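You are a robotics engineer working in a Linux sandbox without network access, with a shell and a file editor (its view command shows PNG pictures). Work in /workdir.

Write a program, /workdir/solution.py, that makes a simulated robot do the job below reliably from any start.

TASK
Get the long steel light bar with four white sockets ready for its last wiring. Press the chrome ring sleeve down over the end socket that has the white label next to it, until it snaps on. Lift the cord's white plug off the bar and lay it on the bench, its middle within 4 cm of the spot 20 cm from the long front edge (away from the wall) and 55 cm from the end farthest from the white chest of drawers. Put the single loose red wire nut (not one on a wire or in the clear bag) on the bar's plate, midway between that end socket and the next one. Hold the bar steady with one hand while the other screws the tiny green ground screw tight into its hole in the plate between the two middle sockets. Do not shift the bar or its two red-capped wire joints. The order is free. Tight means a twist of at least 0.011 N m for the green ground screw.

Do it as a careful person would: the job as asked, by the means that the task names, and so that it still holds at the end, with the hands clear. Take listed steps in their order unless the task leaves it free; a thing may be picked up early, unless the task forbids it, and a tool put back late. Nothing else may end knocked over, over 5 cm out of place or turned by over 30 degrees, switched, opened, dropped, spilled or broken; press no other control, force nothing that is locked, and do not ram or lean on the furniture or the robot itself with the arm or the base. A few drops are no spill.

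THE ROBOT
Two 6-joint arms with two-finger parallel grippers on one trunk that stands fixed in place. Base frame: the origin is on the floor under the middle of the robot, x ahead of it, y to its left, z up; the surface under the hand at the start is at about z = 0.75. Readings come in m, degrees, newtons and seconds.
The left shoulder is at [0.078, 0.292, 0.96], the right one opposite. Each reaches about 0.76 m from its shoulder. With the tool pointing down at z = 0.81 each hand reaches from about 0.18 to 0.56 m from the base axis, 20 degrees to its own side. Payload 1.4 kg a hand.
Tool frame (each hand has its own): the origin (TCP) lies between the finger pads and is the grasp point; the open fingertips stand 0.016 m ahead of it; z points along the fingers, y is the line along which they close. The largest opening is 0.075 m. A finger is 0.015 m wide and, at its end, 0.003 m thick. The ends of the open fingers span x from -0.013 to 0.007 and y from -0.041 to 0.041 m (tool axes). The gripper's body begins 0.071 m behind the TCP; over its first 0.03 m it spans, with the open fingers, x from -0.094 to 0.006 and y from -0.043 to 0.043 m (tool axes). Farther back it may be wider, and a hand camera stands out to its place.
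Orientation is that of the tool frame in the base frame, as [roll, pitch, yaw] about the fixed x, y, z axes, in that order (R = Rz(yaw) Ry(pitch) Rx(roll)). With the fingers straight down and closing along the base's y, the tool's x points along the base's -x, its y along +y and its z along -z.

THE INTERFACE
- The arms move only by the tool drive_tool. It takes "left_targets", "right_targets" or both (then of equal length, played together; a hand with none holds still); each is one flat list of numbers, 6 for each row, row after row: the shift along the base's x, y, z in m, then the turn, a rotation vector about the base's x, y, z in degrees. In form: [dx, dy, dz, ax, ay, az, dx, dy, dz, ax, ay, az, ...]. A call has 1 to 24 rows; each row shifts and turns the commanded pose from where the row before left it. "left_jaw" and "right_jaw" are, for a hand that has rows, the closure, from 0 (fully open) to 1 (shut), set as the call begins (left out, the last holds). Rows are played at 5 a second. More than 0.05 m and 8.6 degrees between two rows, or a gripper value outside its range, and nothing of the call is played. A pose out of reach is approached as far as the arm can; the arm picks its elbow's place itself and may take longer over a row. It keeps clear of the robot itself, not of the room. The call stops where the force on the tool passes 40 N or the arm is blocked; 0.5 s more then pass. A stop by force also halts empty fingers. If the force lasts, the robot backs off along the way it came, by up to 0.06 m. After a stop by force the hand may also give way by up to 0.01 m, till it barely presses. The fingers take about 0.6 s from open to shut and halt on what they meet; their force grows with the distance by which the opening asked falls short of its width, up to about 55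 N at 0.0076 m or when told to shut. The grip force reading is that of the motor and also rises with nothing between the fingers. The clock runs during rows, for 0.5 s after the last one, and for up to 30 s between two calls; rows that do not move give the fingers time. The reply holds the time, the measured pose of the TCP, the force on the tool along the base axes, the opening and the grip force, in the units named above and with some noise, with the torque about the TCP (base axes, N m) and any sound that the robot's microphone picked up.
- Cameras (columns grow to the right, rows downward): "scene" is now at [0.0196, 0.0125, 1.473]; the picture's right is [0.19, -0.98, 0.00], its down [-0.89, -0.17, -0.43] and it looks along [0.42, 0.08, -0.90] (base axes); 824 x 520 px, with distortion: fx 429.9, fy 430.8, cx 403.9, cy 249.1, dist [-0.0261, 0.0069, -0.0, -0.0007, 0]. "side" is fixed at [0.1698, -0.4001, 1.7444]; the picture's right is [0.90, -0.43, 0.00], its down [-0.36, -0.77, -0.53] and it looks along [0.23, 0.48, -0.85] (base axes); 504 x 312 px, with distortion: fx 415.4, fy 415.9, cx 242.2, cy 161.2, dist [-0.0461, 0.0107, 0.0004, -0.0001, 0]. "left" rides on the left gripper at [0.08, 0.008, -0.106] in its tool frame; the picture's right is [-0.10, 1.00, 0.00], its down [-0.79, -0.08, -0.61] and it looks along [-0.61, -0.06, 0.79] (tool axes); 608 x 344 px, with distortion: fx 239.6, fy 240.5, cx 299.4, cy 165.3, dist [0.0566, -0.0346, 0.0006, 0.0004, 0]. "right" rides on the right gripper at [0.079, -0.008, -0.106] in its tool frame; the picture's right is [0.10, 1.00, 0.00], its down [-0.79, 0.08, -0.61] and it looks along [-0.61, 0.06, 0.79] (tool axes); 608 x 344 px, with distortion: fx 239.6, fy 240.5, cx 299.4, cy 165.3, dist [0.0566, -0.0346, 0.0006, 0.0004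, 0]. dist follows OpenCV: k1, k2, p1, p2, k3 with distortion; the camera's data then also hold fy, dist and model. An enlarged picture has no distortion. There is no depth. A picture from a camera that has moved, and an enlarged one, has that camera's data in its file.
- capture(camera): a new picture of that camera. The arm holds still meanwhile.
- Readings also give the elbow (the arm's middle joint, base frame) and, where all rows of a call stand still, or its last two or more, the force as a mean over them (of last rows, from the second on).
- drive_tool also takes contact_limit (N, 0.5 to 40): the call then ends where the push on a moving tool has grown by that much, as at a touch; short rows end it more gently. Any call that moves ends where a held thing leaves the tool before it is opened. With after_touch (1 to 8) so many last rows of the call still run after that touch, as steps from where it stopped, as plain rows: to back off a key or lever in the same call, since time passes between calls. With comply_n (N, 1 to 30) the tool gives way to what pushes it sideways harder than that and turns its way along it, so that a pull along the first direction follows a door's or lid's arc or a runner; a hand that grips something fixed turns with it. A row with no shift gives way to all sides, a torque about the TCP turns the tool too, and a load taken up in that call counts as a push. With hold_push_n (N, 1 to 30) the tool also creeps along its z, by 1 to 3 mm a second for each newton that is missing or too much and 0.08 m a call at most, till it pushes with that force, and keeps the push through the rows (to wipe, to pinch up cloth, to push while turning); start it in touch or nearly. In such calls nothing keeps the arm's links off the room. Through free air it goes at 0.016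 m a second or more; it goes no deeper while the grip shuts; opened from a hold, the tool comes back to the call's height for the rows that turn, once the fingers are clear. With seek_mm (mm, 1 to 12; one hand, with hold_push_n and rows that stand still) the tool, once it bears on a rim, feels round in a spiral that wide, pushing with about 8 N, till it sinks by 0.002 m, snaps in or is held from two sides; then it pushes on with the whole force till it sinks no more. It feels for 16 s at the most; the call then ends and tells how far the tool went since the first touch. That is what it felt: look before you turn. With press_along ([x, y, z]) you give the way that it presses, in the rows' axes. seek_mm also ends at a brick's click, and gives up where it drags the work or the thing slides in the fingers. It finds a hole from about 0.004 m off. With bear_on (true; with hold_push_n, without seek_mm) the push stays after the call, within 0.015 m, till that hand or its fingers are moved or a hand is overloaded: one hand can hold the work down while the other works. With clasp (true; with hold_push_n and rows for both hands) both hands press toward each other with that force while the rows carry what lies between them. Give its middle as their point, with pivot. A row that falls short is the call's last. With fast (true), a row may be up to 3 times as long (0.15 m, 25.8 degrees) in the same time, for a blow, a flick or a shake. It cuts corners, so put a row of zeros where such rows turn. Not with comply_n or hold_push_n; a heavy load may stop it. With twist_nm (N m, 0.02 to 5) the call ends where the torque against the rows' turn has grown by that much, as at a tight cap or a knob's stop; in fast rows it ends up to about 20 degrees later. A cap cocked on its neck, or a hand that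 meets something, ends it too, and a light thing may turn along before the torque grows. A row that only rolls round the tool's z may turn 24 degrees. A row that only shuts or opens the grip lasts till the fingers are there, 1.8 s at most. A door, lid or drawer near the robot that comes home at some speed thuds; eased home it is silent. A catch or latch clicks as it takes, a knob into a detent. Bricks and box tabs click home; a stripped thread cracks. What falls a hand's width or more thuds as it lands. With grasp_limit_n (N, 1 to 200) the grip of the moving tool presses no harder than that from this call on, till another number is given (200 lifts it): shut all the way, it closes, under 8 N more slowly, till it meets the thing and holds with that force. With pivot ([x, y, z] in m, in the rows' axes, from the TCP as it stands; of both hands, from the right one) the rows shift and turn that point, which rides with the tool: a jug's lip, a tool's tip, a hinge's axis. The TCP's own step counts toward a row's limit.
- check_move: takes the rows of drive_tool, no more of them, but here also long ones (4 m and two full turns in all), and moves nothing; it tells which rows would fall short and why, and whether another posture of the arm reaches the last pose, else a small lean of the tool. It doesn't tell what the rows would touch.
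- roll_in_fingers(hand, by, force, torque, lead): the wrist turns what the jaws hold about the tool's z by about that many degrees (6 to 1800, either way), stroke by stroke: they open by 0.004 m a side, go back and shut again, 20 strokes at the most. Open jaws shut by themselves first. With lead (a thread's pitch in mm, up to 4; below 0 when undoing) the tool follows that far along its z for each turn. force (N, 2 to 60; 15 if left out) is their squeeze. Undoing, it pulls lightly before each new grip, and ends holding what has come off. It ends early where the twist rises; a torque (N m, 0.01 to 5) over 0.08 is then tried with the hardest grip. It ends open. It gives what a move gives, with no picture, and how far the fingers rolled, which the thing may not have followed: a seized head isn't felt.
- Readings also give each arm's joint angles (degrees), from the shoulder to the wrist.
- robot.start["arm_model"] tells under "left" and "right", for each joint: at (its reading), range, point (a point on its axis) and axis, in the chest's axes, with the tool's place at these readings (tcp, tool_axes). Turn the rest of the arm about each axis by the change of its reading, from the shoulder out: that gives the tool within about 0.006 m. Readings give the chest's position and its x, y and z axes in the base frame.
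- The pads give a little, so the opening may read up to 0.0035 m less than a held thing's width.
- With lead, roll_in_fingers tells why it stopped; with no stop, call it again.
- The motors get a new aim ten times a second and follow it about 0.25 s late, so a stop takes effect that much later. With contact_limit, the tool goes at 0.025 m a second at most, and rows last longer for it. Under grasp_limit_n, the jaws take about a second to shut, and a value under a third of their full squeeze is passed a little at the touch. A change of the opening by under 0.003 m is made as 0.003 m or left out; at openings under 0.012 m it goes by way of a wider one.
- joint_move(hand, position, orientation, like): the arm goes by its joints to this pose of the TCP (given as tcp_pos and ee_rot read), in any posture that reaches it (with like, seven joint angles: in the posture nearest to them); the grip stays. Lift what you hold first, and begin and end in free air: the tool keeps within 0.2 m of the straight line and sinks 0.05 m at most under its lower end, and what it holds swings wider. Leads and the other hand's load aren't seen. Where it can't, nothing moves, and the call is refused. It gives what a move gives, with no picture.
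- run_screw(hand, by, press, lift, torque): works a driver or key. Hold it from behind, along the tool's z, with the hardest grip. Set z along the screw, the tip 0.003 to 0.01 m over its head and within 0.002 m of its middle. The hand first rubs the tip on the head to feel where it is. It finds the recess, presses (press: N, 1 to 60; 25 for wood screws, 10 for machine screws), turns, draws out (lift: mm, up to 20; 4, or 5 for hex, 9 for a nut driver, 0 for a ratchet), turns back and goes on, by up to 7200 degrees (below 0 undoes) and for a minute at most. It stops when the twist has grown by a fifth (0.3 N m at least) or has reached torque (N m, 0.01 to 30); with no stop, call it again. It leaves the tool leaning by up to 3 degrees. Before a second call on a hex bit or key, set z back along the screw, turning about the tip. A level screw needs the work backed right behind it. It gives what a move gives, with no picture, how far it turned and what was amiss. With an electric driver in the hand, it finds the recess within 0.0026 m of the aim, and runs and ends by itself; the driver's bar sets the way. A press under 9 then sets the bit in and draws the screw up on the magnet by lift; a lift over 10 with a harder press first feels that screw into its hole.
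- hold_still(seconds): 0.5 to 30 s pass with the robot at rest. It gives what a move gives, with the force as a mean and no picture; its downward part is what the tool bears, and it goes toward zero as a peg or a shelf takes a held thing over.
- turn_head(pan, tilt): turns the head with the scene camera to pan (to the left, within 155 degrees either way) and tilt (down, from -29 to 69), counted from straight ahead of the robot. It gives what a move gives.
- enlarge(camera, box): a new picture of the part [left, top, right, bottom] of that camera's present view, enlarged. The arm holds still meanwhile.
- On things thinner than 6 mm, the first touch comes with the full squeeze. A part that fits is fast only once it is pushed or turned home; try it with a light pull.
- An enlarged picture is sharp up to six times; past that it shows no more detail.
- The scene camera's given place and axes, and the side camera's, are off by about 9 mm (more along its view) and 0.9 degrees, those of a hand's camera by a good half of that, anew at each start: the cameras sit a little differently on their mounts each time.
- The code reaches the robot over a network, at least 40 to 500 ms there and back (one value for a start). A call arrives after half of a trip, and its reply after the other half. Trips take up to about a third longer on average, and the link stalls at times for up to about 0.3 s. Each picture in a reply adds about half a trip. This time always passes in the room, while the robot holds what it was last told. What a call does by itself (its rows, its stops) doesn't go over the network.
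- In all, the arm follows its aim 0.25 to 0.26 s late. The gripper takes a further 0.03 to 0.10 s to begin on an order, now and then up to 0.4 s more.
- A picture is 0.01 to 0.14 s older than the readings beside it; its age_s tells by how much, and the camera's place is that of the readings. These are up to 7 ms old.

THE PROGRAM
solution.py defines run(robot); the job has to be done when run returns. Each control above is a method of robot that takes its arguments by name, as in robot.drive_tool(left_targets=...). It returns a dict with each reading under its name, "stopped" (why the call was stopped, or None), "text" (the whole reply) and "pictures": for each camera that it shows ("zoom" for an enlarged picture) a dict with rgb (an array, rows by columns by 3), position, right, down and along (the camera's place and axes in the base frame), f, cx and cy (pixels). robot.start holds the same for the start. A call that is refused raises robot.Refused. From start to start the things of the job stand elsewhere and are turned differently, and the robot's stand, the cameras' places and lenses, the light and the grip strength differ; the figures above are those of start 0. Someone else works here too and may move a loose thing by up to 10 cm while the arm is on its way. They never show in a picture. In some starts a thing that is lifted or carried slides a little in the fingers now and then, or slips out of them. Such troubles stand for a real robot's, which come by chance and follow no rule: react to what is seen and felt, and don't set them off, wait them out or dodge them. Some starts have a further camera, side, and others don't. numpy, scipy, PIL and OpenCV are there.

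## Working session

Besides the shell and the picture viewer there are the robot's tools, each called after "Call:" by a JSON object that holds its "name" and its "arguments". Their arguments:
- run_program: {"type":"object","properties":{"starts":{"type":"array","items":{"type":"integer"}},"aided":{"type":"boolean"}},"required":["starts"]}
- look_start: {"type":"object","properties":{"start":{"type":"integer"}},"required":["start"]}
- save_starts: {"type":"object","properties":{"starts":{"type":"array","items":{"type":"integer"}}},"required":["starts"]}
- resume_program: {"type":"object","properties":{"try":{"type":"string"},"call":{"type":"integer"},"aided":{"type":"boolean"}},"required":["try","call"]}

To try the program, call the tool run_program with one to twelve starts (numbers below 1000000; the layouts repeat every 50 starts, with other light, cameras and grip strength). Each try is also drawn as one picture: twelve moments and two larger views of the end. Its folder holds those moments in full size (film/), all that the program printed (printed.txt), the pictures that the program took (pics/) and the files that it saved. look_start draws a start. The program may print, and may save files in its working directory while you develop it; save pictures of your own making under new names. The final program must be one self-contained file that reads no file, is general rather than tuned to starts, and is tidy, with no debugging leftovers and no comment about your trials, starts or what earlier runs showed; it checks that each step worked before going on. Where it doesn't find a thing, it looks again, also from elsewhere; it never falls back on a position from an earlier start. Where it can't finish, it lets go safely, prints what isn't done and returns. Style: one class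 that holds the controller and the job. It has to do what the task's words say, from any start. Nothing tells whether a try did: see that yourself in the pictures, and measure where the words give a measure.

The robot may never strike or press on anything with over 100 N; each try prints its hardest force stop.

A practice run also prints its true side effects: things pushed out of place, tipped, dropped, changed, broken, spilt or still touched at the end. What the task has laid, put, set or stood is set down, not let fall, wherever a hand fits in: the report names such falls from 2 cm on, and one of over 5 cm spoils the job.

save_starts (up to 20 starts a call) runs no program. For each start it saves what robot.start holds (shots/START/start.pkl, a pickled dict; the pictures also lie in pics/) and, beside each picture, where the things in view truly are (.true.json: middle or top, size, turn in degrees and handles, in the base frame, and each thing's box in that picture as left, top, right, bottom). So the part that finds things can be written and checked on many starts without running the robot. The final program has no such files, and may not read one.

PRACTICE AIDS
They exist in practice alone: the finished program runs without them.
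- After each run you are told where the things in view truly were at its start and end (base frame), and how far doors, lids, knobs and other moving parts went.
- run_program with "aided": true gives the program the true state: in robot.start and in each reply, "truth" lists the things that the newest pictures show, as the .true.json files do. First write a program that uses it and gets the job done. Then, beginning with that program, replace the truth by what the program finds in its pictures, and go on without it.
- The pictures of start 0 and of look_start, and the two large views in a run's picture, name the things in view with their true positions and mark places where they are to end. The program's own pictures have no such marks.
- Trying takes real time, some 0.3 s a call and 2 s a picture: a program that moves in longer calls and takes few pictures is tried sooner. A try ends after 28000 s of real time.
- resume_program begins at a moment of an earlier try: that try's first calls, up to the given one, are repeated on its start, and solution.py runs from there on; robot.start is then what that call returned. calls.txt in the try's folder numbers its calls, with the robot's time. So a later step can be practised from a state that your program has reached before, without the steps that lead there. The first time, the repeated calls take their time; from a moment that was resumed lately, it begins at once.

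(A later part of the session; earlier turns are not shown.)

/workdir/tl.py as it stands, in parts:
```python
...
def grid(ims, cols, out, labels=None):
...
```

View /workdir/v/a.png

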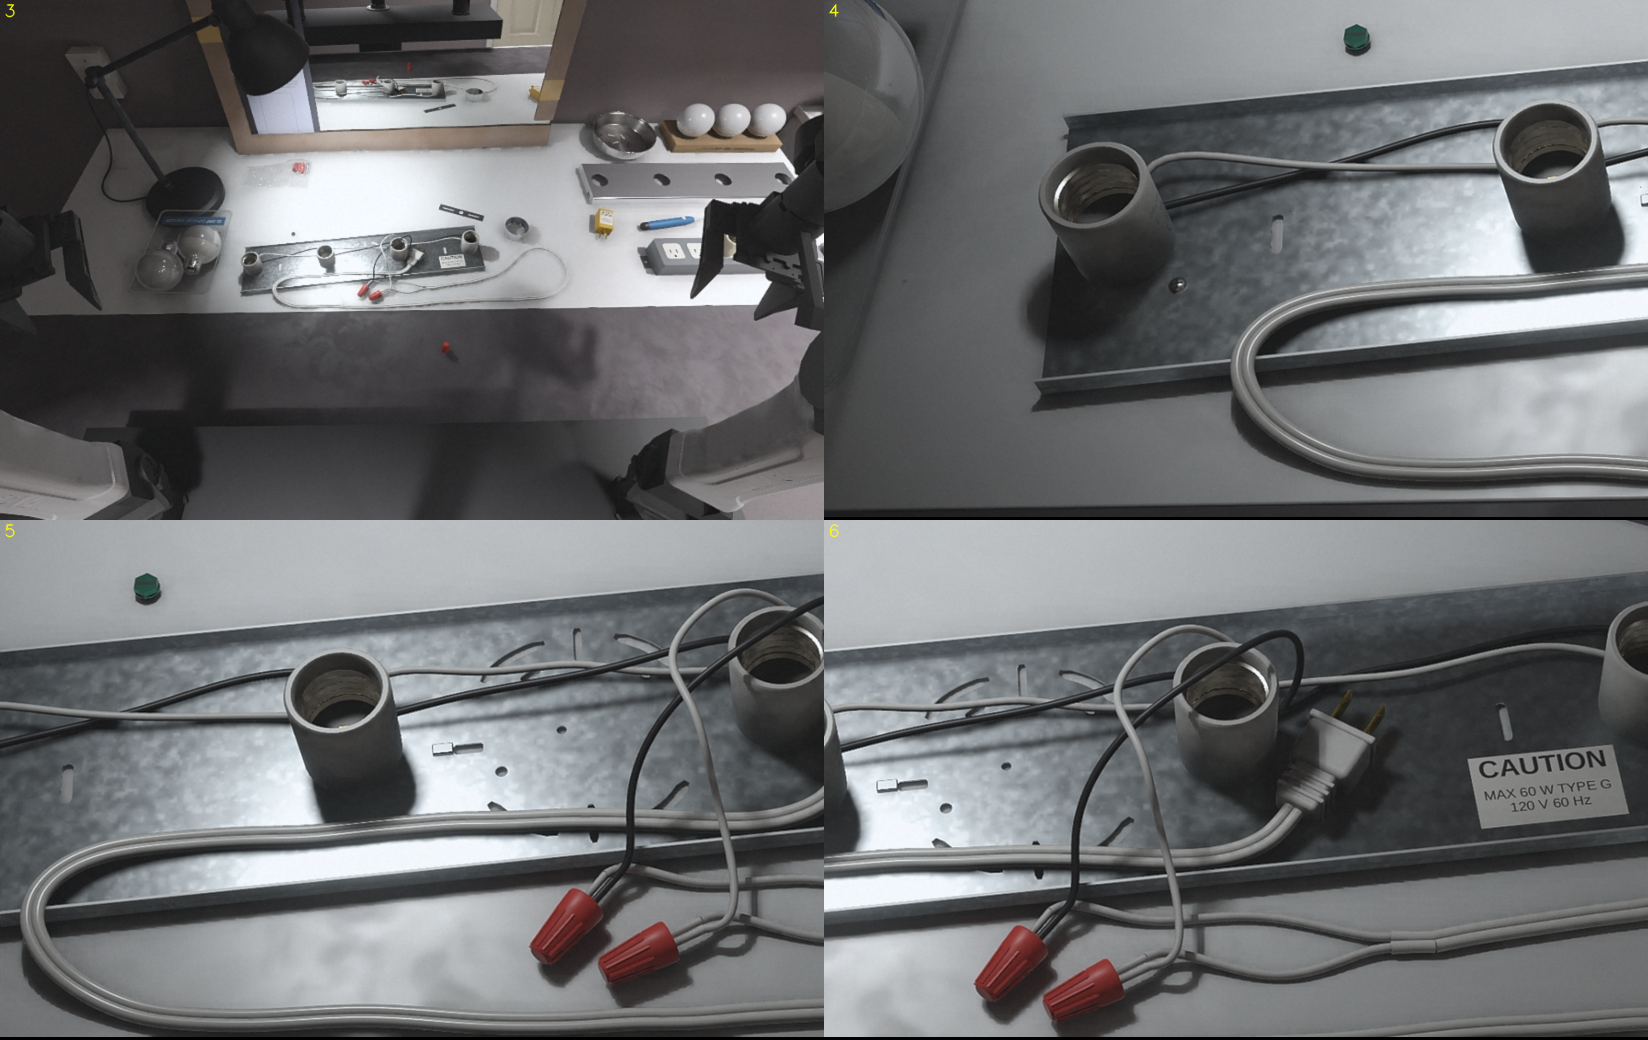

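```bash
cd /workdir; python3 -c "
from tl import *
log=pickle.load(open('runs/008_start0/log.pkl','rb'))
for i,l in enumerate(log): print(i,l[0],l[1]['rgb'].shape,round(l[1]['f']),[round(l[1][k],1) for k in ('cx','cy')],l[2].get('left_width'),l[2].get('right_width'),l[2].get('left_tcp_pos'))
ims=[l[1]['rgb'][...,::-1] for l in log][:12]
grid(ims,3,'v/a.png',list(range(12)))
st=pickle.load(open('shots/0/start.pkl','rb'))
print(st.keys()); print({k:v for k,v in st['pictures']['left'].items() if k!='rgb'}); print(st['arm_model']['left'])
"
```

```text
0 scenez (517, 824, 3) 2584 [492.5, 259.1] 0.075 0.075 [0.4313, 0.022, 0.884]
1 scenez (517, 824, 3) 2584 [486.4, 253.2] 0.0 0.075 [0.4313, 0.0219, 0.8803]
2 scenez (517, 824, 3) 2584 [492.5, 235.1] 0.008 0.075 [0.4306, 0.0228, 0.874]
3 scenez (517, 824, 3) 2582 [480.4, 229.2] 0.008 0.075 [0.428, 0.0201, 0.8738]
4 left (344, 608, 3) 240 [299.4, 165.3] 0.075 0.075 [0.5009, 0.1508, 0.8962]
5 leftz (346, 608, 3) 1462 [779.9, 304.8] 0.075 0.075 [0.5009, 0.1508, 0.8962]
6 leftz (346, 608, 3) 1461 [-106.7, 395.3] 0.075 0.075 [0.5009, 0.1508, 0.8962]
7 leftz (346, 608, 3) 1446 [345.3, 333.5] 0.038 0.075 [0.5009, 0.1509, 0.896]
8 leftz (346, 608, 3) 1446 [345.3, 333.5] 0.015 0.075 [0.5011, 0.1516, 0.8958]
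9 leftz (346, 608, 3) 1446 [345.3, 333.5] 0.01 0.075 [0.501, 0.1513, 0.8959]
10 leftz (346, 608, 3) 1446 [345.3, 333.5] 0.0 0.075 [0.5011, 0.1515, 0.8961]
dict_keys(['stopped', 'text', 'time_s', 'left_tcp_pos', 'left_ee_rot', 'left_ft_force', 'left_wrist_torque', 'left_width', 'left_grasp_force', 'left_joint angles', 'left_elbow', 'right_tcp_pos', 'right_ee_rot', 'right_ft_force', 'right_wrist_torque', 'right_width', 'right_grasp_force', 'right_joint angles', 'right_elbow', 'chest position', 'chest axes', 'head pan, tilt', 'pictures', 'arm_model'])
{'position': array([0.29  , 0.1428, 1.0375]), 'right': array([ 0.1045,  0.9946, -0.0048]), 'down': array([ 0.7855, -0.0796,  0.6138]), 'along': array([ 0.61  , -0.0679, -0.7895]), 'f': 239.6, 'cx': 299.4, 'cy': 165.3, 'fy': 240.5, 'dist': array([ 0.0566, -0.0346,  0.0006,  0.0004,  0.    ]), 'model': 'radial', 'age_s': 0.034}
{'at': [24.96, 26.69, 0.0, 82.73, 70.52, 89.73, 24.64], 'range': [[-148.0, 173.0], [-88.0, 118.0], [0.0, 0.0], [2.0, 175.0], [-88.0, 88.0], [2.0, 178.0], [-118.0, 118.0]], 'point': [[0.06, 0.3, -0.0409], [0.0781, 0.2915, 0.0], [0.0781, 0.2915, 0.0], [0.1856, 0.2415, 0.2359], [0.4132, 0.1356, 0.211], [0.4491, 0.1189, 0.137], [0.4132, 0.1354, 0.1017]], 'axis': [[0.0, 0.0, -1.0], [0.4219, 0.9066, 0.0], [0.0, 0.0, 0.0], [0.4219, 0.9066, 0.0], [0.4219, 0.9066, 0.0], [0.9066, -0.4219, 0.0011], [0.001, 0.0047, 1.0]], 'slides': [False, False, False, False, False, False, False], 'tcp': [0.3691, 0.135, -0.0293], 'tool_axes': [[-1.0, 0.0055, 0.001], [0.0055, 1.0, -0.0047], [-0.001, -0.0047, -1.0]]}
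```

View /workdir/v/a.png

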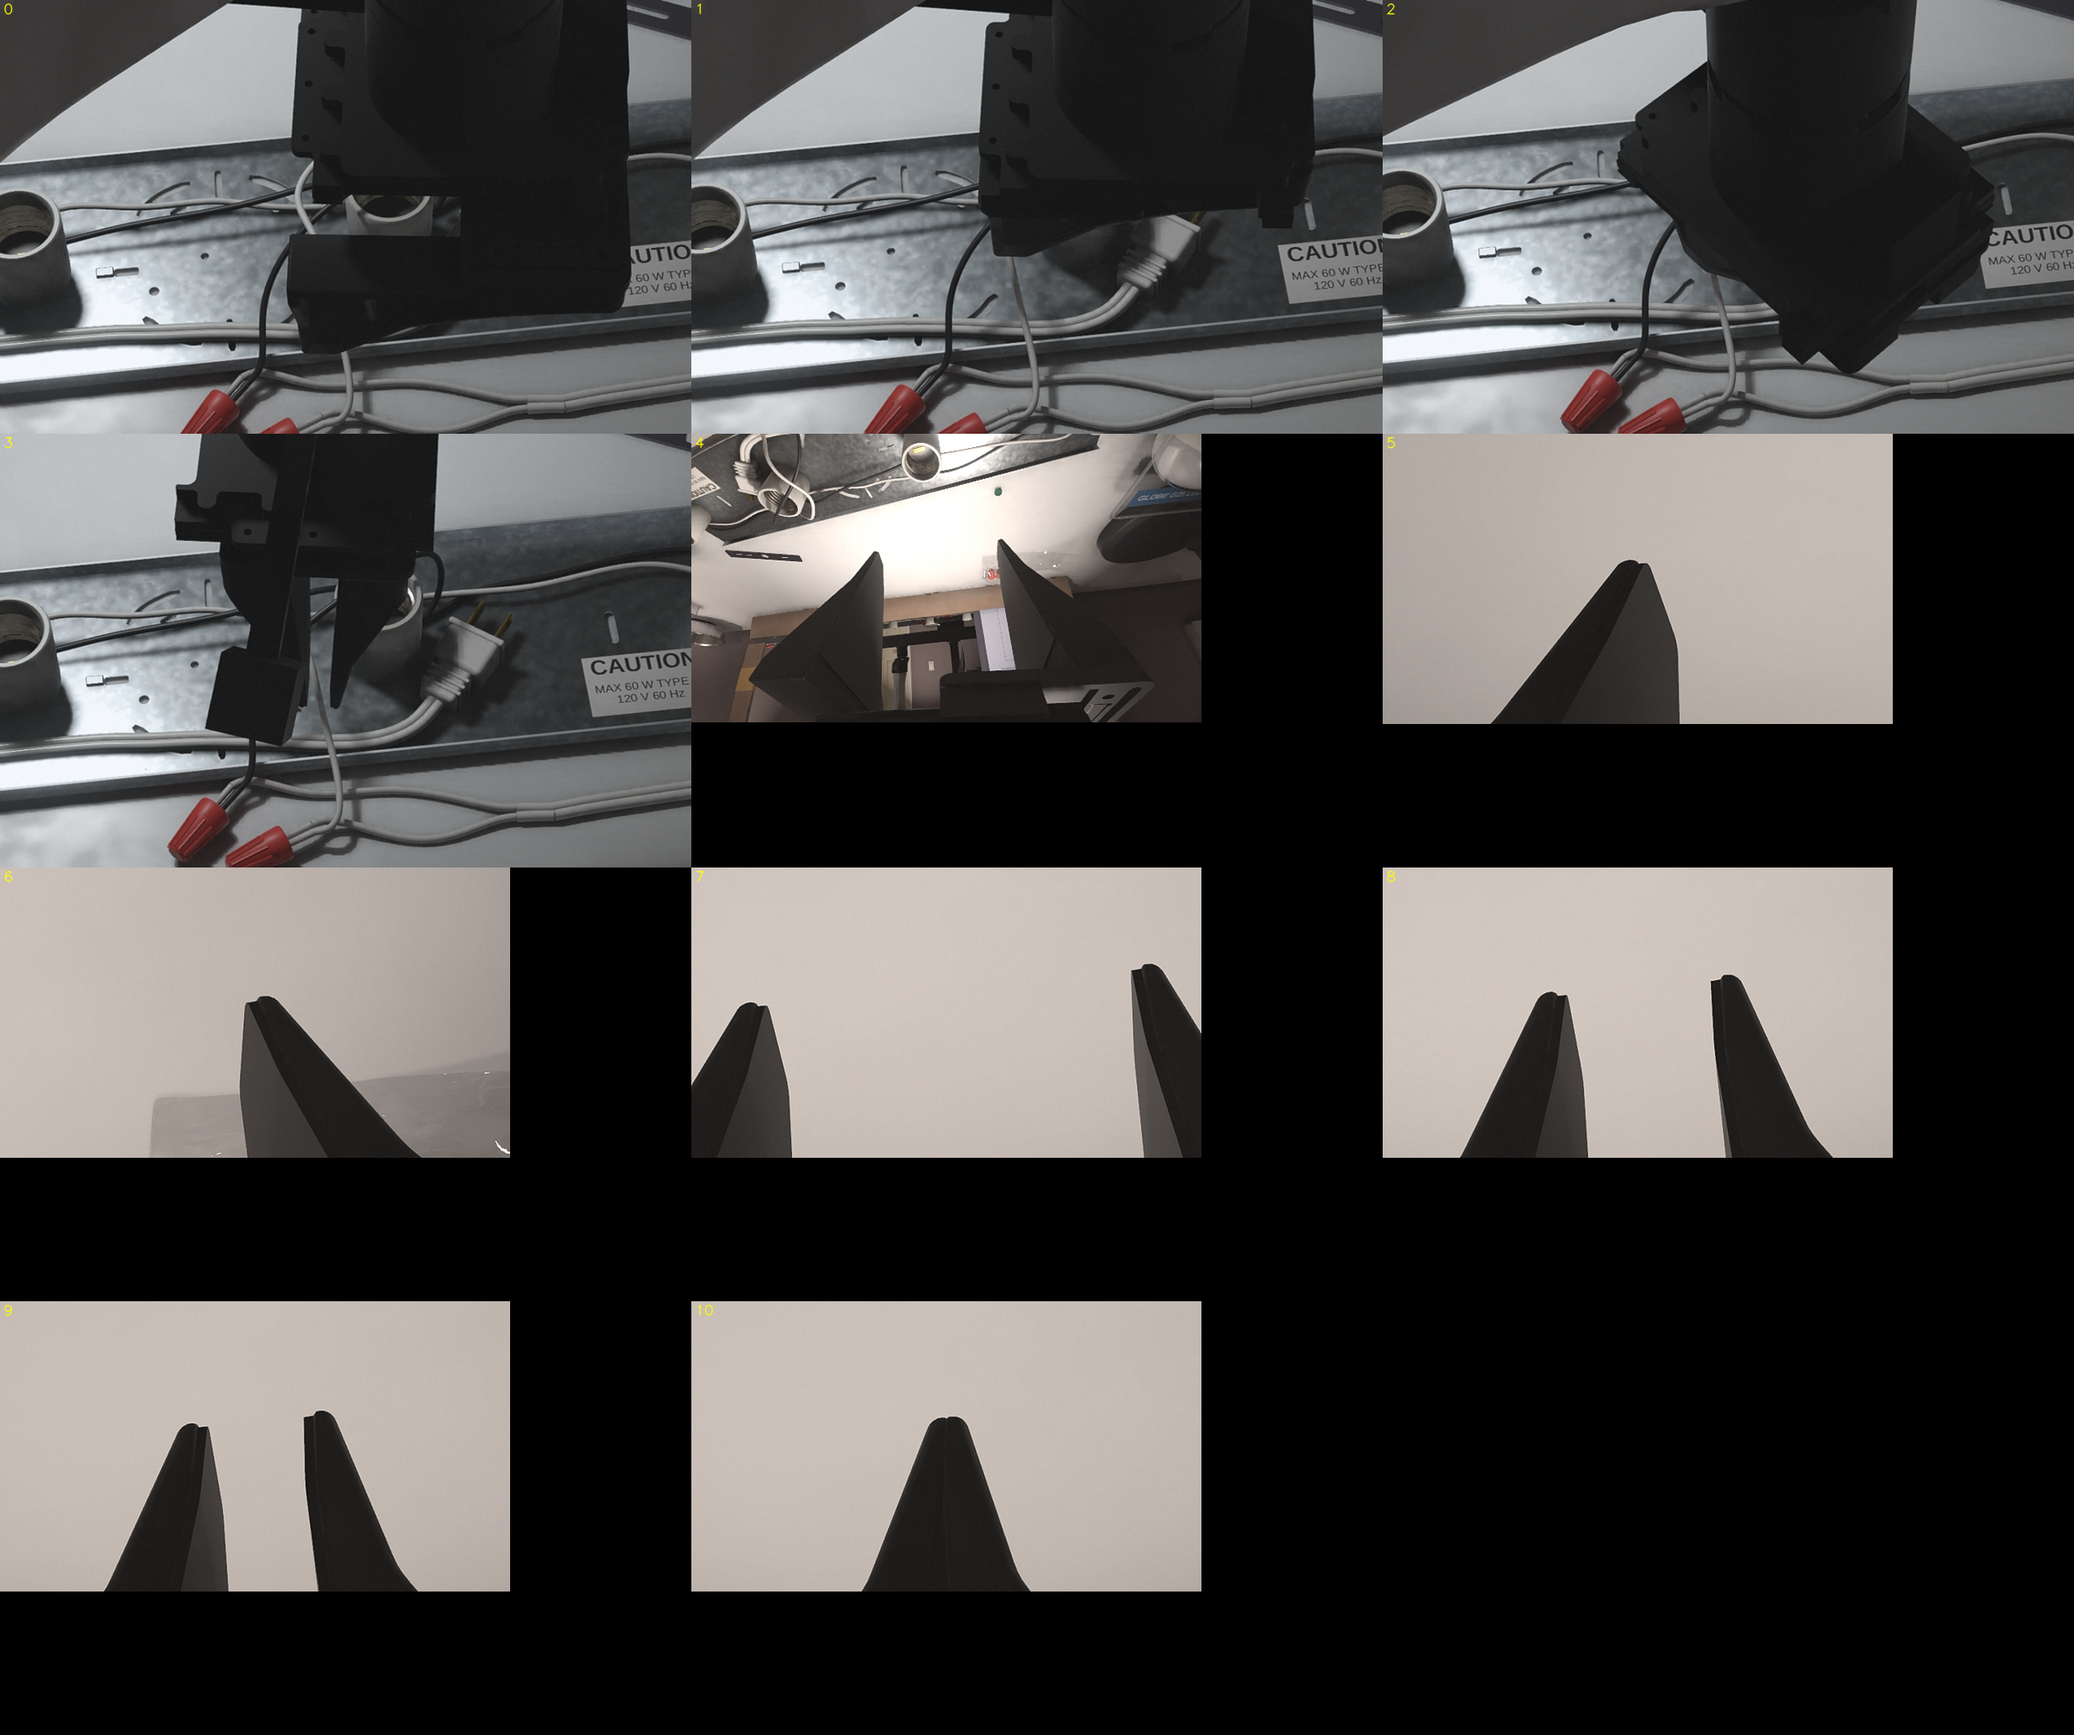

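```bash
cd /workdir; cat > job.py <<'EOF'
"""Gets the light bar ready for its last wiring: ground screw, chrome sleeve, plug and wire nut."""
from types import SimpleNamespace as Record

import cv2
import numpy as np
from scipy.spatial.transform import Rotation

MM = 0.001
BENCH = 0.75
UP = np.array([0.0, 0.0, 1.0])

# The bar, in its own frame: x along it toward the label, z up from the bench.
SOCKETS = np.array([-217.5, -72.5, 72.5, 217.5]) * MM
SOCKET_TOP = 40.4 * MM
PLATE = 1.5 * MM
GROUND_HOLE = np.array([-23.6 * MM, -12.5 * MM, PLATE])

# The gripper, in the tool's frame.
TIP = 16 * MM
PAD_FRONT = 5.5 * MM
OPEN = 75 * MM
JOINTS = [0, 1, 3, 4, 5, 6]


class Failed(Exception):
    """A step can't be finished."""


# ---------------------------------------------------------------- geometry

def rigid(place=(0, 0, 0), turn=np.eye(3)):
    pose = np.eye(4)
    pose[:3, :3], pose[:3, 3] = turn, place
    return pose


def spin(vector):
    return Rotation.from_rotvec(vector).as_matrix()


def about_z(degrees):
    return spin(np.radians(degrees) * UP)


def rotvec(turn):
    return Rotation.from_matrix(turn).as_rotvec()


def put(pose, points):
    return np.asarray(points, float) @ pose[:3, :3].T + pose[:3, 3]


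def heading(vector):
    return np.degrees(np.arctan2(vector[1], vector[0]))


def level(degrees):
    return about_z(degrees)[:, 0]


def wrap(degrees, period=360):
    return (degrees + period / 2) % period - period / 2


def size(vector):
    return float(np.linalg.norm(vector))


def motion(twist, pivot):
    """The rigid motion that turns about the pivot by twist[3:] and shifts by twist[:3]."""
    turn = spin(twist[3:])
    return rigid(pivot - turn @ pivot + twist[:3], turn)


def tool_at(tip, yaw, lean=0.0, toward=None):
    """The tool's pose with its fingertips at tip, its camera looking to yaw and its fingers leaning."""
    axis = np.cross(level(yaw if toward is None else toward), UP)
    turn = spin(np.radians(lean) * axis) @ about_z(yaw) @ np.diag([-1.0, 1.0, -1.0])
    return rigid(np.asarray(tip) - TIP * turn[:, 2], turn)


def forward(arm, angles):
    """The tool's pose at these joint angles, and how it shifts and turns with each of them."""
    pose, points, axes = np.eye(4), [], []
    for point, axis, angle in zip(arm.points, arm.axes, angles - arm.zero):
        points.append(put(pose, point))
        axes.append(pose[:3, :3] @ axis)
        pose = pose @ motion(np.r_[0, 0, 0, angle * axis], point)
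    pose = pose @ arm.home
    return pose, np.vstack([np.cross(axes, pose[:3, 3] - points).T, np.transpose(axes)])


def difference(goal, pose):
    return np.r_[goal[:3, 3] - pose[:3, 3], rotvec(goal[:3, :3] @ pose[:3, :3].T)]


def inverse(arm, goal, angles):
    """The joint angles that come nearest to the goal, and by how much they miss it."""
    scale = np.array([1, 1, 1, 0.3, 0.3, 0.3])
    for _ in range(40):
        pose, jacobian = forward(arm, angles)
        miss, jacobian = scale * difference(goal, pose), scale[:, None] * jacobian
        if size(miss) < 1e-6:
            break
        step = np.linalg.solve(jacobian.T @ jacobian + 1e-6 * np.eye(6), jacobian.T @ miss)
        angles = np.clip(angles + step * min(1, 0.3 / np.abs(step).max()), *arm.limits.T)
    return angles, size(miss)


# ---------------------------------------------------------------- pictures

def make_view(picture):
    """A picture without distortion, with its camera's pose (x right, y down, z ahead)."""
    rgb, f, cx, cy = picture["rgb"], picture["f"], picture["cx"], picture["cy"]
    if "dist" in picture:
        lens = np.array([[f, 0, cx], [0, picture.get("fy", f), cy], [0, 0, 1]])
        ideal = np.array([[f, 0, cx], [0, f, cy], [0, 0, 1]])
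        maps = cv2.initUndistortRectifyMap(lens, picture["dist"], None, ideal, rgb.shape[1::-1], cv2.CV_32FC1)
        rgb = cv2.remap(rgb, *maps, cv2.INTER_CUBIC, borderMode=cv2.BORDER_REPLICATE)
    axes = Rotation.from_matrix(np.transpose([picture[k] for k in ("right", "down", "along")])).as_matrix()
    return Record(rgb=rgb, f=f, centre=np.array([cx, cy]), pose=rigid(picture["position"], axes),
                  hidden=np.zeros(rgb.shape[:2], bool))


def project(view, points):
    local = (np.asarray(points) - view.pose[:3, 3]) @ view.pose[:3, :3]
    return view.centre + view.f * local[..., :2] / np.maximum(local[..., 2:], 1e-3)


def rays(view, pixels):
    flat = (np.asarray(pixels, float) - view.centre) / view.f
    return np.concatenate([flat, np.ones_like(flat[..., :1])], -1) @ view.pose[:3, :3].T


def on_level(view, pixels, z):
    ray = rays(view, pixels)
    return view.pose[:3, 3] + ray * (z - view.pose[2, 3]) / np.minimum(ray[..., 2:], -1e-3)


def sample(image, pixels, method=cv2.INTER_LINEAR):
    pixels = pixels.astype(np.float32)
    return np.concatenate([cv2.remap(image, part, None, method)
                           for part in np.array_split(pixels, len(pixels) // 30000 + 1)])


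def visible(view, pixels):
    inside = np.all((pixels > 2) & (pixels < np.array(view.hidden.shape[::-1]) - 3), -1)
    column, row = np.where(inside[..., None], pixels, 0).round().astype(int).T
    return inside & ~view.hidden[row, column].T


def gradients(view):
    grey = cv2.GaussianBlur(np.sqrt(view.rgb.astype(np.float32).mean(2) + 4), (0, 0), 0.8)
    slope = np.dstack([cv2.Sobel(grey, cv2.CV_32F, 1, 0), cv2.Sobel(grey, cv2.CV_32F, 0, 1)]) / 8
    slope[view.hidden] = 0
    return slope


def doubled(vectors, floor=0.0):
    """Directions with their angle doubled, so that opposite ones agree; short ones fade out."""
    x, y = vectors[..., 0], vectors[..., 1]
    return np.stack([x * x - y * y, 2 * x * y], -1) / (x * x + y * y + floor ** 2 + 1e-12)[..., None]


# An outline is an array with a row for each edge point: its place, its tangent and its weight.

def circle(centre, radius, count, weight=1.0):
    angle = np.linspace(0, 2 * np.pi, count, endpoint=False) + 0.1
    out = np.c_[np.cos(angle), np.sin(angle), 0 * angle]
    return np.c_[centre + radius * out, np.cross(UP, out), np.full(count, weight)]


def polyline(corners, spacing, weight=1.0):
    rows = []
    for a, b in zip(np.array(corners[:-1], float), np.array(corners[1:], float)):
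        count = max(1, round(size(b - a) / spacing))
        rows += [np.r_[a + (b - a) * (k + 0.5) / count, (b - a) / size(b - a), weight] for k in range(count)]
    return np.array(rows)


def placed(outline, pose):
    return np.c_[put(pose, outline[:, :3]), outline[:, 3:6] @ pose[:3, :3].T, outline[:, 6]]


def bar_outline():
    parts = [circle([x, 0, SOCKET_TOP], radius * MM, 28, 1.5) for x in SOCKETS for radius in (16.75, 14.77)]
    parts += [circle(GROUND_HOLE, 2 * MM, 10), circle([-3 * MM, 2 * MM, PLATE], 1.6 * MM, 8, 0.7)]
    label = [(153, -41.8), (203.2, -41.8), (203.2, -13.6), (153, -13.6), (153, -41.8)]
    parts.append(polyline([(x * MM, y * MM, PLATE) for x, y in label], 5 * MM, 1.5))
    for side in (-1, 1):
        parts.append(polyline([(x * MM, side * 52.25 * MM, 8.4 * MM) for x in (-241, 241)], 7 * MM, 0.6))
        parts.append(polyline([(side * 241.1 * MM, y * MM, PLATE) for y in (-45, 45)], 6.5 * MM))
        for x in (166.5, 169.9):
            parts.append(polyline([(side * x * MM, y * MM, PLATE) for y in (-8.5, 3.5)], 3 * MM))
    return np.vstack(parts)


def seen_edges(view, outline):
    """Where the outline's points lie in the picture, their normals there and their pixels per metre."""
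    pixels = project(view, outline[:, :3])
    along = project(view, outline[:, :3] + 1e-4 * outline[:, 3:6]) - pixels
    length = np.linalg.norm(along, axis=1) + 1e-9
    return pixels, along[:, ::-1] * [-1, 1] / length[:, None], length * 1e4


def moved_pixels(view, points, twists, pivot):
    """The points' pixels after each of these motions."""
    turns = (view.pose[:3, :3].T @ spin(twists[:, 3:])).astype(np.float32)
    origins = ((pivot + twists[:, :3] - view.pose[:3, 3]) @ view.pose[:3, :3]).astype(np.float32)
    local = (points - pivot).astype(np.float32) @ turns.transpose(0, 2, 1) + origins[:, None]
    return view.centre.astype(np.float32) + np.float32(view.f) * local[..., :2] / np.maximum(local[..., 2:], 1e-3)


def search(view, slope, outline, pivot, spread, count, random):
    """Anneals a swarm of guesses, in units of the spread, toward the best match of edge directions."""
    pixels, normals, scale = seen_edges(view, outline)
    near = np.flatnonzero(np.all((pixels > -40) & (pixels < np.array(slope.shape[1::-1]) + 40), 1))
    guesses = random.normal(size=(count, spread.shape[1]))
    guesses[0] = 0
    if len(near) < 8:
        return guesses[0]
    wanted = doubled(normals) * (outline[:, 6] * np.sqrt(scale / np.median(scale[near])))[:, None]
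    directions, jitter = doubled(slope, 0.15), 0.35 * (6000 / max(count, 6000)) ** 0.3
    for blur, keep, children in ((4, 400, 10), (3, 200, 12), (2.2, 120, 16), (1.6, 60, 24), (1.1, 30, 30),
                                 (0.8, 10, 60), (0.6, 1, 0)):
        used = random.permutation(near)[:max(120, 2000000 // len(guesses))]
        field = cv2.GaussianBlur(directions, (0, 0), blur)
        score = np.concatenate([
            np.einsum("npk,pk->n", sample(field, moved_pixels(view, outline[used, :3], part @ spread.T, pivot)),
                      wanted[used].astype(np.float32))
            for part in np.array_split(guesses, len(guesses) // 4000 + 1)])
        best = guesses[np.argsort(0.004 * (guesses ** 2).sum(1) - score / max(score.max(), 1e-6))[:keep]]
        young = np.repeat(best, children, 0)
        apart = best[random.integers(keep, size=len(young))] - best[random.integers(keep, size=len(young))]
        young += (0.25 * apart * random.random((len(young), 1))
                  + jitter * random.normal(size=young.shape) * random.random((len(young), 1)))
        guesses, jitter = np.vstack([best, young]), jitter * 0.6
    return guesses[0]


def nearest_edges(view, slope, outline, reach):
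    """The picture's edge next to each point of the outline, sought along its normal."""
    pixels, normals, _ = seen_edges(view, outline)
    steps = np.arange(-reach, reach + 0.01, 0.25)
    probes = sample(slope, pixels[:, None] + normals[:, None] * steps[:, None], cv2.INTER_CUBIC)
    across = np.abs((probes * normals[:, None]).sum(2))
    along = np.abs((probes * (normals[:, None, ::-1] * [1, -1])).sum(2))
    peak = (across > 2 * along) & (across > 0.05)
    peak[:, 1:-1] &= (across[:, 1:-1] >= across[:, :-2]) & (across[:, 1:-1] > across[:, 2:])
    peak[:, [0, -1]] = False
    strength = peak * np.sqrt(across) * np.exp(-0.5 * (steps / (0.7 * reach)) ** 2)
    shown = visible(view, pixels)
    return pixels + normals * steps[strength.argmax(1), None], normals, shown & peak.any(1), shown


def fit(view, outline, pivot, spread, random, count=6000, slack=1.0):
    """Moves the outline onto the picture's edges. The spread's columns are the twists it may make.

    Gives the motion, its information matrix, the count of points that match and their share of those in view.
    """
    slope = gradients(view)
    guess = search(view, slope, outline, pivot, spread, count, random) if count else np.zeros(spread.shape[1])
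    information, matched, shown = np.zeros((6, 6)), 0, np.zeros(1)
    for reach in (3, 2, 1.5, 1.5):
        edges, normals, found, shown = nearest_edges(
            view, slope, placed(outline, motion(spread @ guess, pivot)), reach * slack)
        if found.sum() < 6:
            break
        for _ in range(3):
            twists = spread @ guess + np.vstack([np.zeros(6), 1e-3 * np.eye(6)])
            gaps = ((moved_pixels(view, outline[found, :3], twists, pivot) - edges[found]) * normals[found]).sum(2)
            jacobian, gap = (gaps[1:] - gaps[0]).T / 1e-3, gaps[0]
            weight = outline[found, 6] / (1 + (gap / (0.5 * slack)) ** 2) / (0.7 * slack) ** 2
            information = jacobian.T @ (jacobian * weight[:, None])
            guess = guess - np.linalg.solve(spread.T @ information @ spread + np.eye(len(guess)),
                                            spread.T @ jacobian.T @ (weight * gap) + guess)
        matched = int((np.abs(gap) < 0.7 * slack).sum())
    return Record(twist=spread @ guess, motion=motion(spread @ guess, pivot), information=information,
                  matched=matched, share=matched / max(1, shown.sum()))


def level_grid(middle, reach, step, z):
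    """Points on a level plane; rows run along y and columns along x."""
    x, y = np.meshgrid(*(np.arange(m - r, m + r, step) for m, r in zip(middle, reach)))
    return np.dstack([x, y, np.full_like(x, z)])


def ring_response(view, grid, radii):
    """How well level circles of these radii round each grid point follow the picture's edges."""
    step = grid[0, 1, 0] - grid[0, 0, 0]
    pixels = project(view, grid)
    flat = Record(rgb=sample(view.rgb, pixels, cv2.INTER_CUBIC), hidden=~visible(view, pixels))
    directions = doubled(gradients(flat), 0.15)
    half = int(max(radii) / step) + 3
    offsets = np.dstack(np.meshgrid(*[np.arange(-half, half + 1.0)] * 2))
    band = sum(np.exp(-0.5 * (np.linalg.norm(offsets, axis=2) - radius / step) ** 2) for radius in radii)
    kernel = (doubled(offsets) * (band / band.sum())[..., None]).astype(np.float32)
    return sum(cv2.filter2D(directions[..., k], -1, kernel[..., k]) for k in range(2))


def find_bar(view, random):
    """The bar's pose from four rings in a row; its label and holes tell which way round it lies."""
    step = 2 * MM
    grid = level_grid((0.5, 0), (0.4, 0.7), step, BENCH + SOCKET_TOP)
    rings = cv2.dilate(np.clip(ring_response(view, grid, [16 * MM]), 0, 0.5), np.ones((3, 3)))
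    guesses = []
    for yaw in np.arange(0, 180, 1.0):
        total = sum(cv2.warpAffine(rings, np.c_[np.eye(2), -x / step * level(yaw)[:2]], rings.shape[::-1])
                    for x in SOCKETS)
        guesses.append((total.max(), yaw, grid[np.unravel_index(total.argmax(), total.shape)]))
    guesses.sort(key=lambda guess: -guess[0])
    best, tried = None, []
    for _, yaw, middle in guesses:
        if any(abs(wrap(yaw - other, 180)) < 6 and size(middle - place) < 0.03 for other, place in tried):
            continue
        tried.append((yaw, middle))
        for way in (0, 180):
            pose = rigid(middle - SOCKET_TOP * UP, about_z(yaw + way))
            result = fit(view, placed(bar_outline(), pose), middle, np.diag([4, 4, 8, 15, 15, 15]) * MM, random, 2000)
            if best is None or result.matched > best.matched:
                best, best.pose = result, result.motion @ pose
        if len(tried) == 3:
            break
    return best
EOF
cat > t1.py <<'EOF'
import pickle,time,json,sys
from job import *
import tl
def draw(view,outline,s=1,col=(0,255,0),im=None,gam=0.7):
    if im is None:
        im=(255*(view.rgb[...,::-1]/255.)**gam).astype(np.uint8).copy(); im[view.hidden,0]=120
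        im=cv2.resize(im,None,fx=s,fy=s,interpolation=cv2.INTER_CUBIC)
    for u,v in (project(view,outline[:,:3])+.5)*s-.5:
        if abs(u)<5000 and abs(v)<5000: cv2.circle(im,(int(round(u)),int(round(v))),1,col,-1)
    return im
if __name__=='__main__':
  for s in range(0,50,3):
    st=pickle.load(open(f'shots/{s}/start.pkl','rb')); v=make_view(st['pictures']['scene']); t=time.time()
    b=find_bar(v,np.random.default_rng(0))
    print(s,b.pose[:3,3].round(3),round(heading(b.pose[:3,0]),1),b.matched,round(b.share,2),round(time.time()-t,1))
EOF
python3 t1.py
```

```text
0 [0.519 0.086 0.756] -82.2 229 0.5 3.2
3 [0.509 0.07  0.759] -83.1 183 0.4 3.1
6 [0.543 0.117 0.752] -82.4 202 0.44 2.6
9 [0.514 0.115 0.751] -83.1 195 0.43 3.6
12 [0.509 0.069 0.747] -82.8 226 0.5 3.6
15 [0.523 0.065 0.753] -82.4 182 0.4 2.9
18 [0.513 0.118 0.733] -83.2 196 0.43 2.4
21 [0.506 0.07  0.757] 97.3 188 0.41 3.3
24 [ 0.552 -0.161  0.745] 97.0 127 0.28 3.2
27 [0.514 0.131 0.746] -83.0 196 0.43 3.4
30 [0.514 0.131 0.758] 96.9 195 0.43 3.3
33 [0.497 0.062 0.767] -83.0 224 0.49 3.1
36 [0.502 0.063 0.743] 95.7 205 0.45 3.2
39 [0.508 0.108 0.739] 95.7 200 0.44 2.7
42 [0.496 0.079 0.753] 97.3 236 0.52 3.0
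45 [0.566 0.117 0.746] -83.8 203 0.45 2.8
48 [ 0.686 -0.617  0.749] 90.7 97 0.28 2.7
```

```bash
cd /workdir; python3 -c "
from tl import *
log=pickle.load(open('runs/007_start0/log.pkl','rb'))
st=pickle.load(open('shots/0/start.pkl','rb'))
g=lambda im:(255*(im[...,::-1]/255.)**.55).astype(np.uint8)
ims=[g(log[2][1]['rgb']),cv2.resize(g(st['pictures']['side']['rgb']),None,fx=1.6,fy=1.6,interpolation=cv2.INTER_CUBIC),g(log[0][1]['rgb']),g(log[3][1]['rgb'])]
grid(ims,2,'v/a.png')
import json
for s in (0,4,6):
  for f in sorted(glob.glob(f'shots/{s}/pics/*side.true.json')):
    print(s,[ (t.get('name'),t.get('middle',t.get('top'))) for t in (lambda j: j if isinstance(j,list) else j.get('things',j))(json.load(open(f)))][:30])
"
```

```text
0 [('fourth lampholder', None), ('extension cord plug', None), ('bench top', [0.46, -0.11, 0.75]), ('spare wire nut', None), ('light bar last gap', [0.514, -0.076, 0.752]), ('vanity light bar', None), ('wire nut', None), ('black wire splice', None), ('wire nut', None), ('white wire splice', None), ('second lampholder', None), ('white lead', None), ('black lead', None), ('live cord tail', None), ('plug-in lampholder', None), ('neutral cord tail', None)]
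4 [('fourth lampholder', None), ('extension cord plug', None), ('bench top', [0.51, -0.11, 0.75]), ('spare wire nut', None), ('light bar last gap', [0.564, -0.076, 0.752]), ('vanity light bar', None), ('wire nut', None), ('wire nut', None), ('black wire splice', None), ('white wire splice', None), ('second lampholder', None), ('live cord tail', None), ('white lead', None), ('neutral cord tail', None), ('split cord end', None), ('extension cord', None)]
6 [('fourth lampholder', None), ('extension cord plug', None), ('bench top', [0.51, -0.06, 0.75]), ('spare wire nut', None), ('light bar last gap', [0.564, -0.026, 0.752]), ('vanity light bar', None), ('wire nut', None), ('wire nut', None), ('black wire splice', None), ('white wire splice', None), ('second lampholder', None), ('neutral cord tail', None), ('live cord tail', None), ('white lead', None), ('split cord end', None), ('black lead', None)]
```

View /workdir/v/a.png

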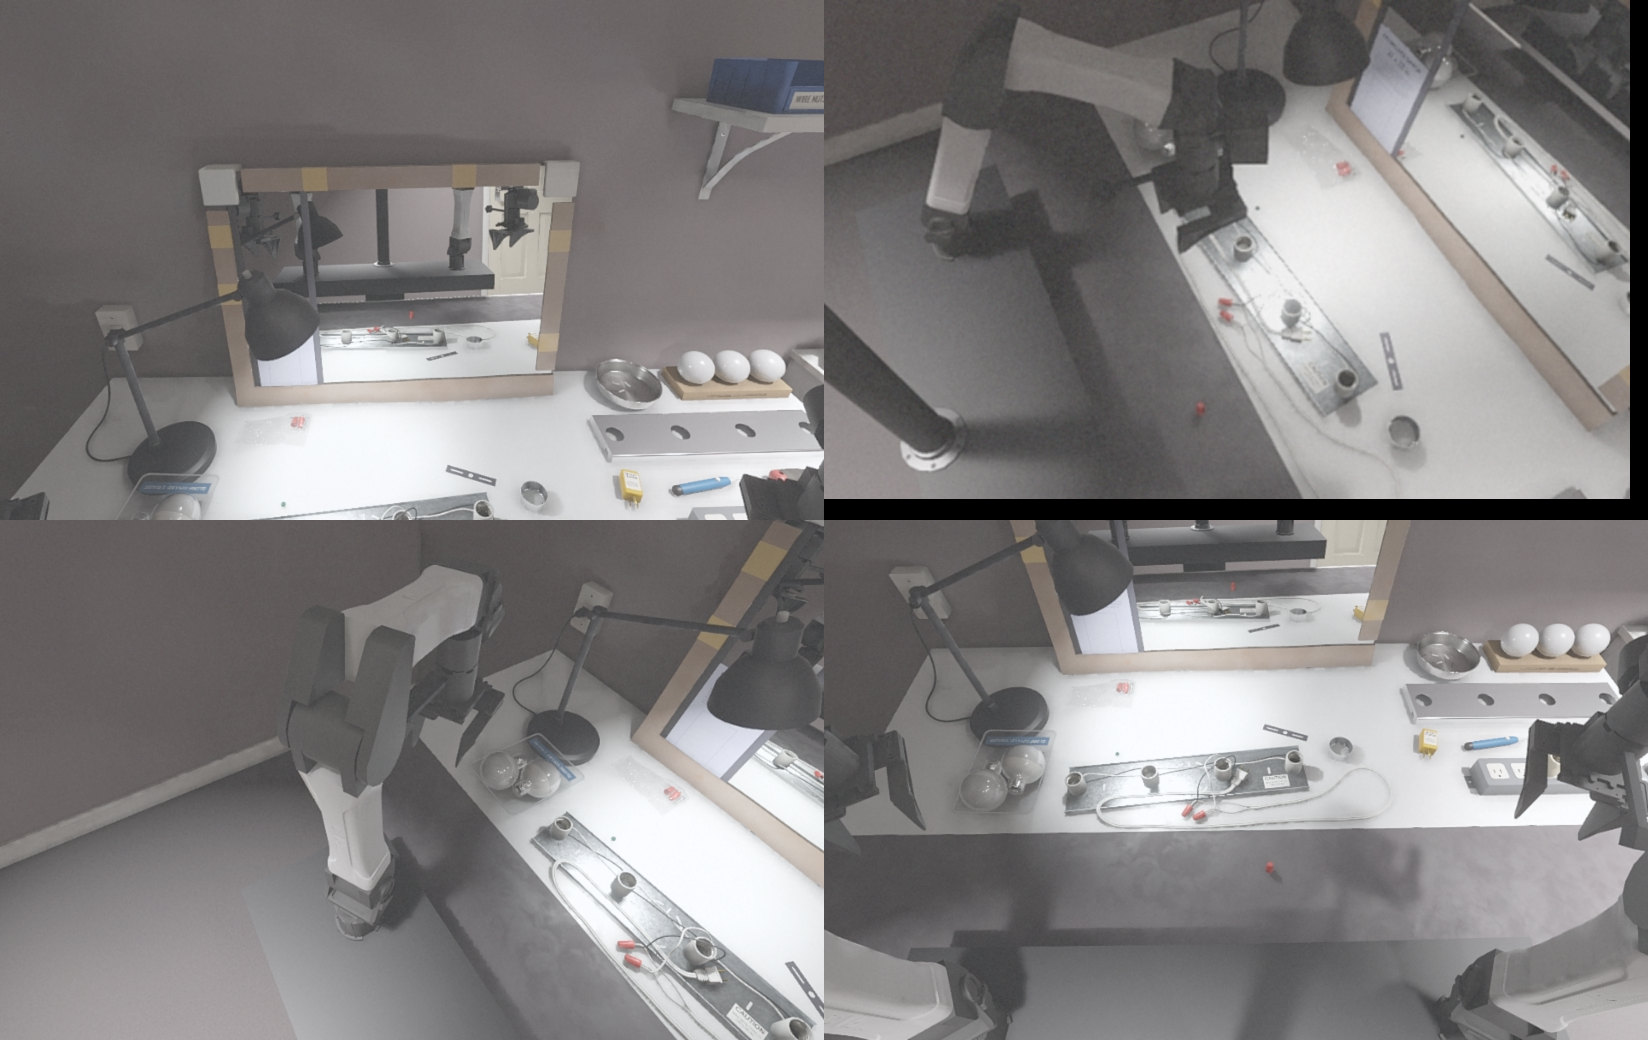

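```bash
cd /workdir; cat > t2.py <<'EOF'
from job import *
import pickle
log=pickle.load(open('runs/007_start0/log.pkl','rb')); st=pickle.load(open('shots/0/start.pkl','rb'))
def ray(p,uv):
    x=cv2.undistortPoints(np.array([[uv]],float),np.array([[p['f'],0,p['cx']],[0,p['fy'],p['cy']],[0,0,1]]),p['dist'])[0,0]
    d=x[0]*p['right']+x[1]*p['down']+p['along']; return p['position'],d/size(d)
def tri(*rs):
    A=sum(np.eye(3)-np.outer(d,d) for o,d in rs); b=sum((np.eye(3)-np.outer(d,d))@o for o,d in rs); x=np.linalg.solve(A,b)
    return x.round(3),[round(size(np.cross(x-o,d)),4) for o,d in rs],[round(size(x-o),3) for o,d in rs]
print(tri(ray(log[2][1],(283,332)),ray(st['pictures']['side'],(315,37))))
print(tri(ray(log[2][1],(283,332)),ray(st['pictures']['side'],(315,37)),ray(log[0][1],(762,172))))
EOF
python3 t2.py
```

```text
(array([0.634, 0.193, 1.107]), [0.0088, 0.0088], [0.743, 0.987])
(array([0.643, 0.206, 1.105]), [0.006, 0.0179, 0.0193], [0.754, 1.0, 0.765])
```

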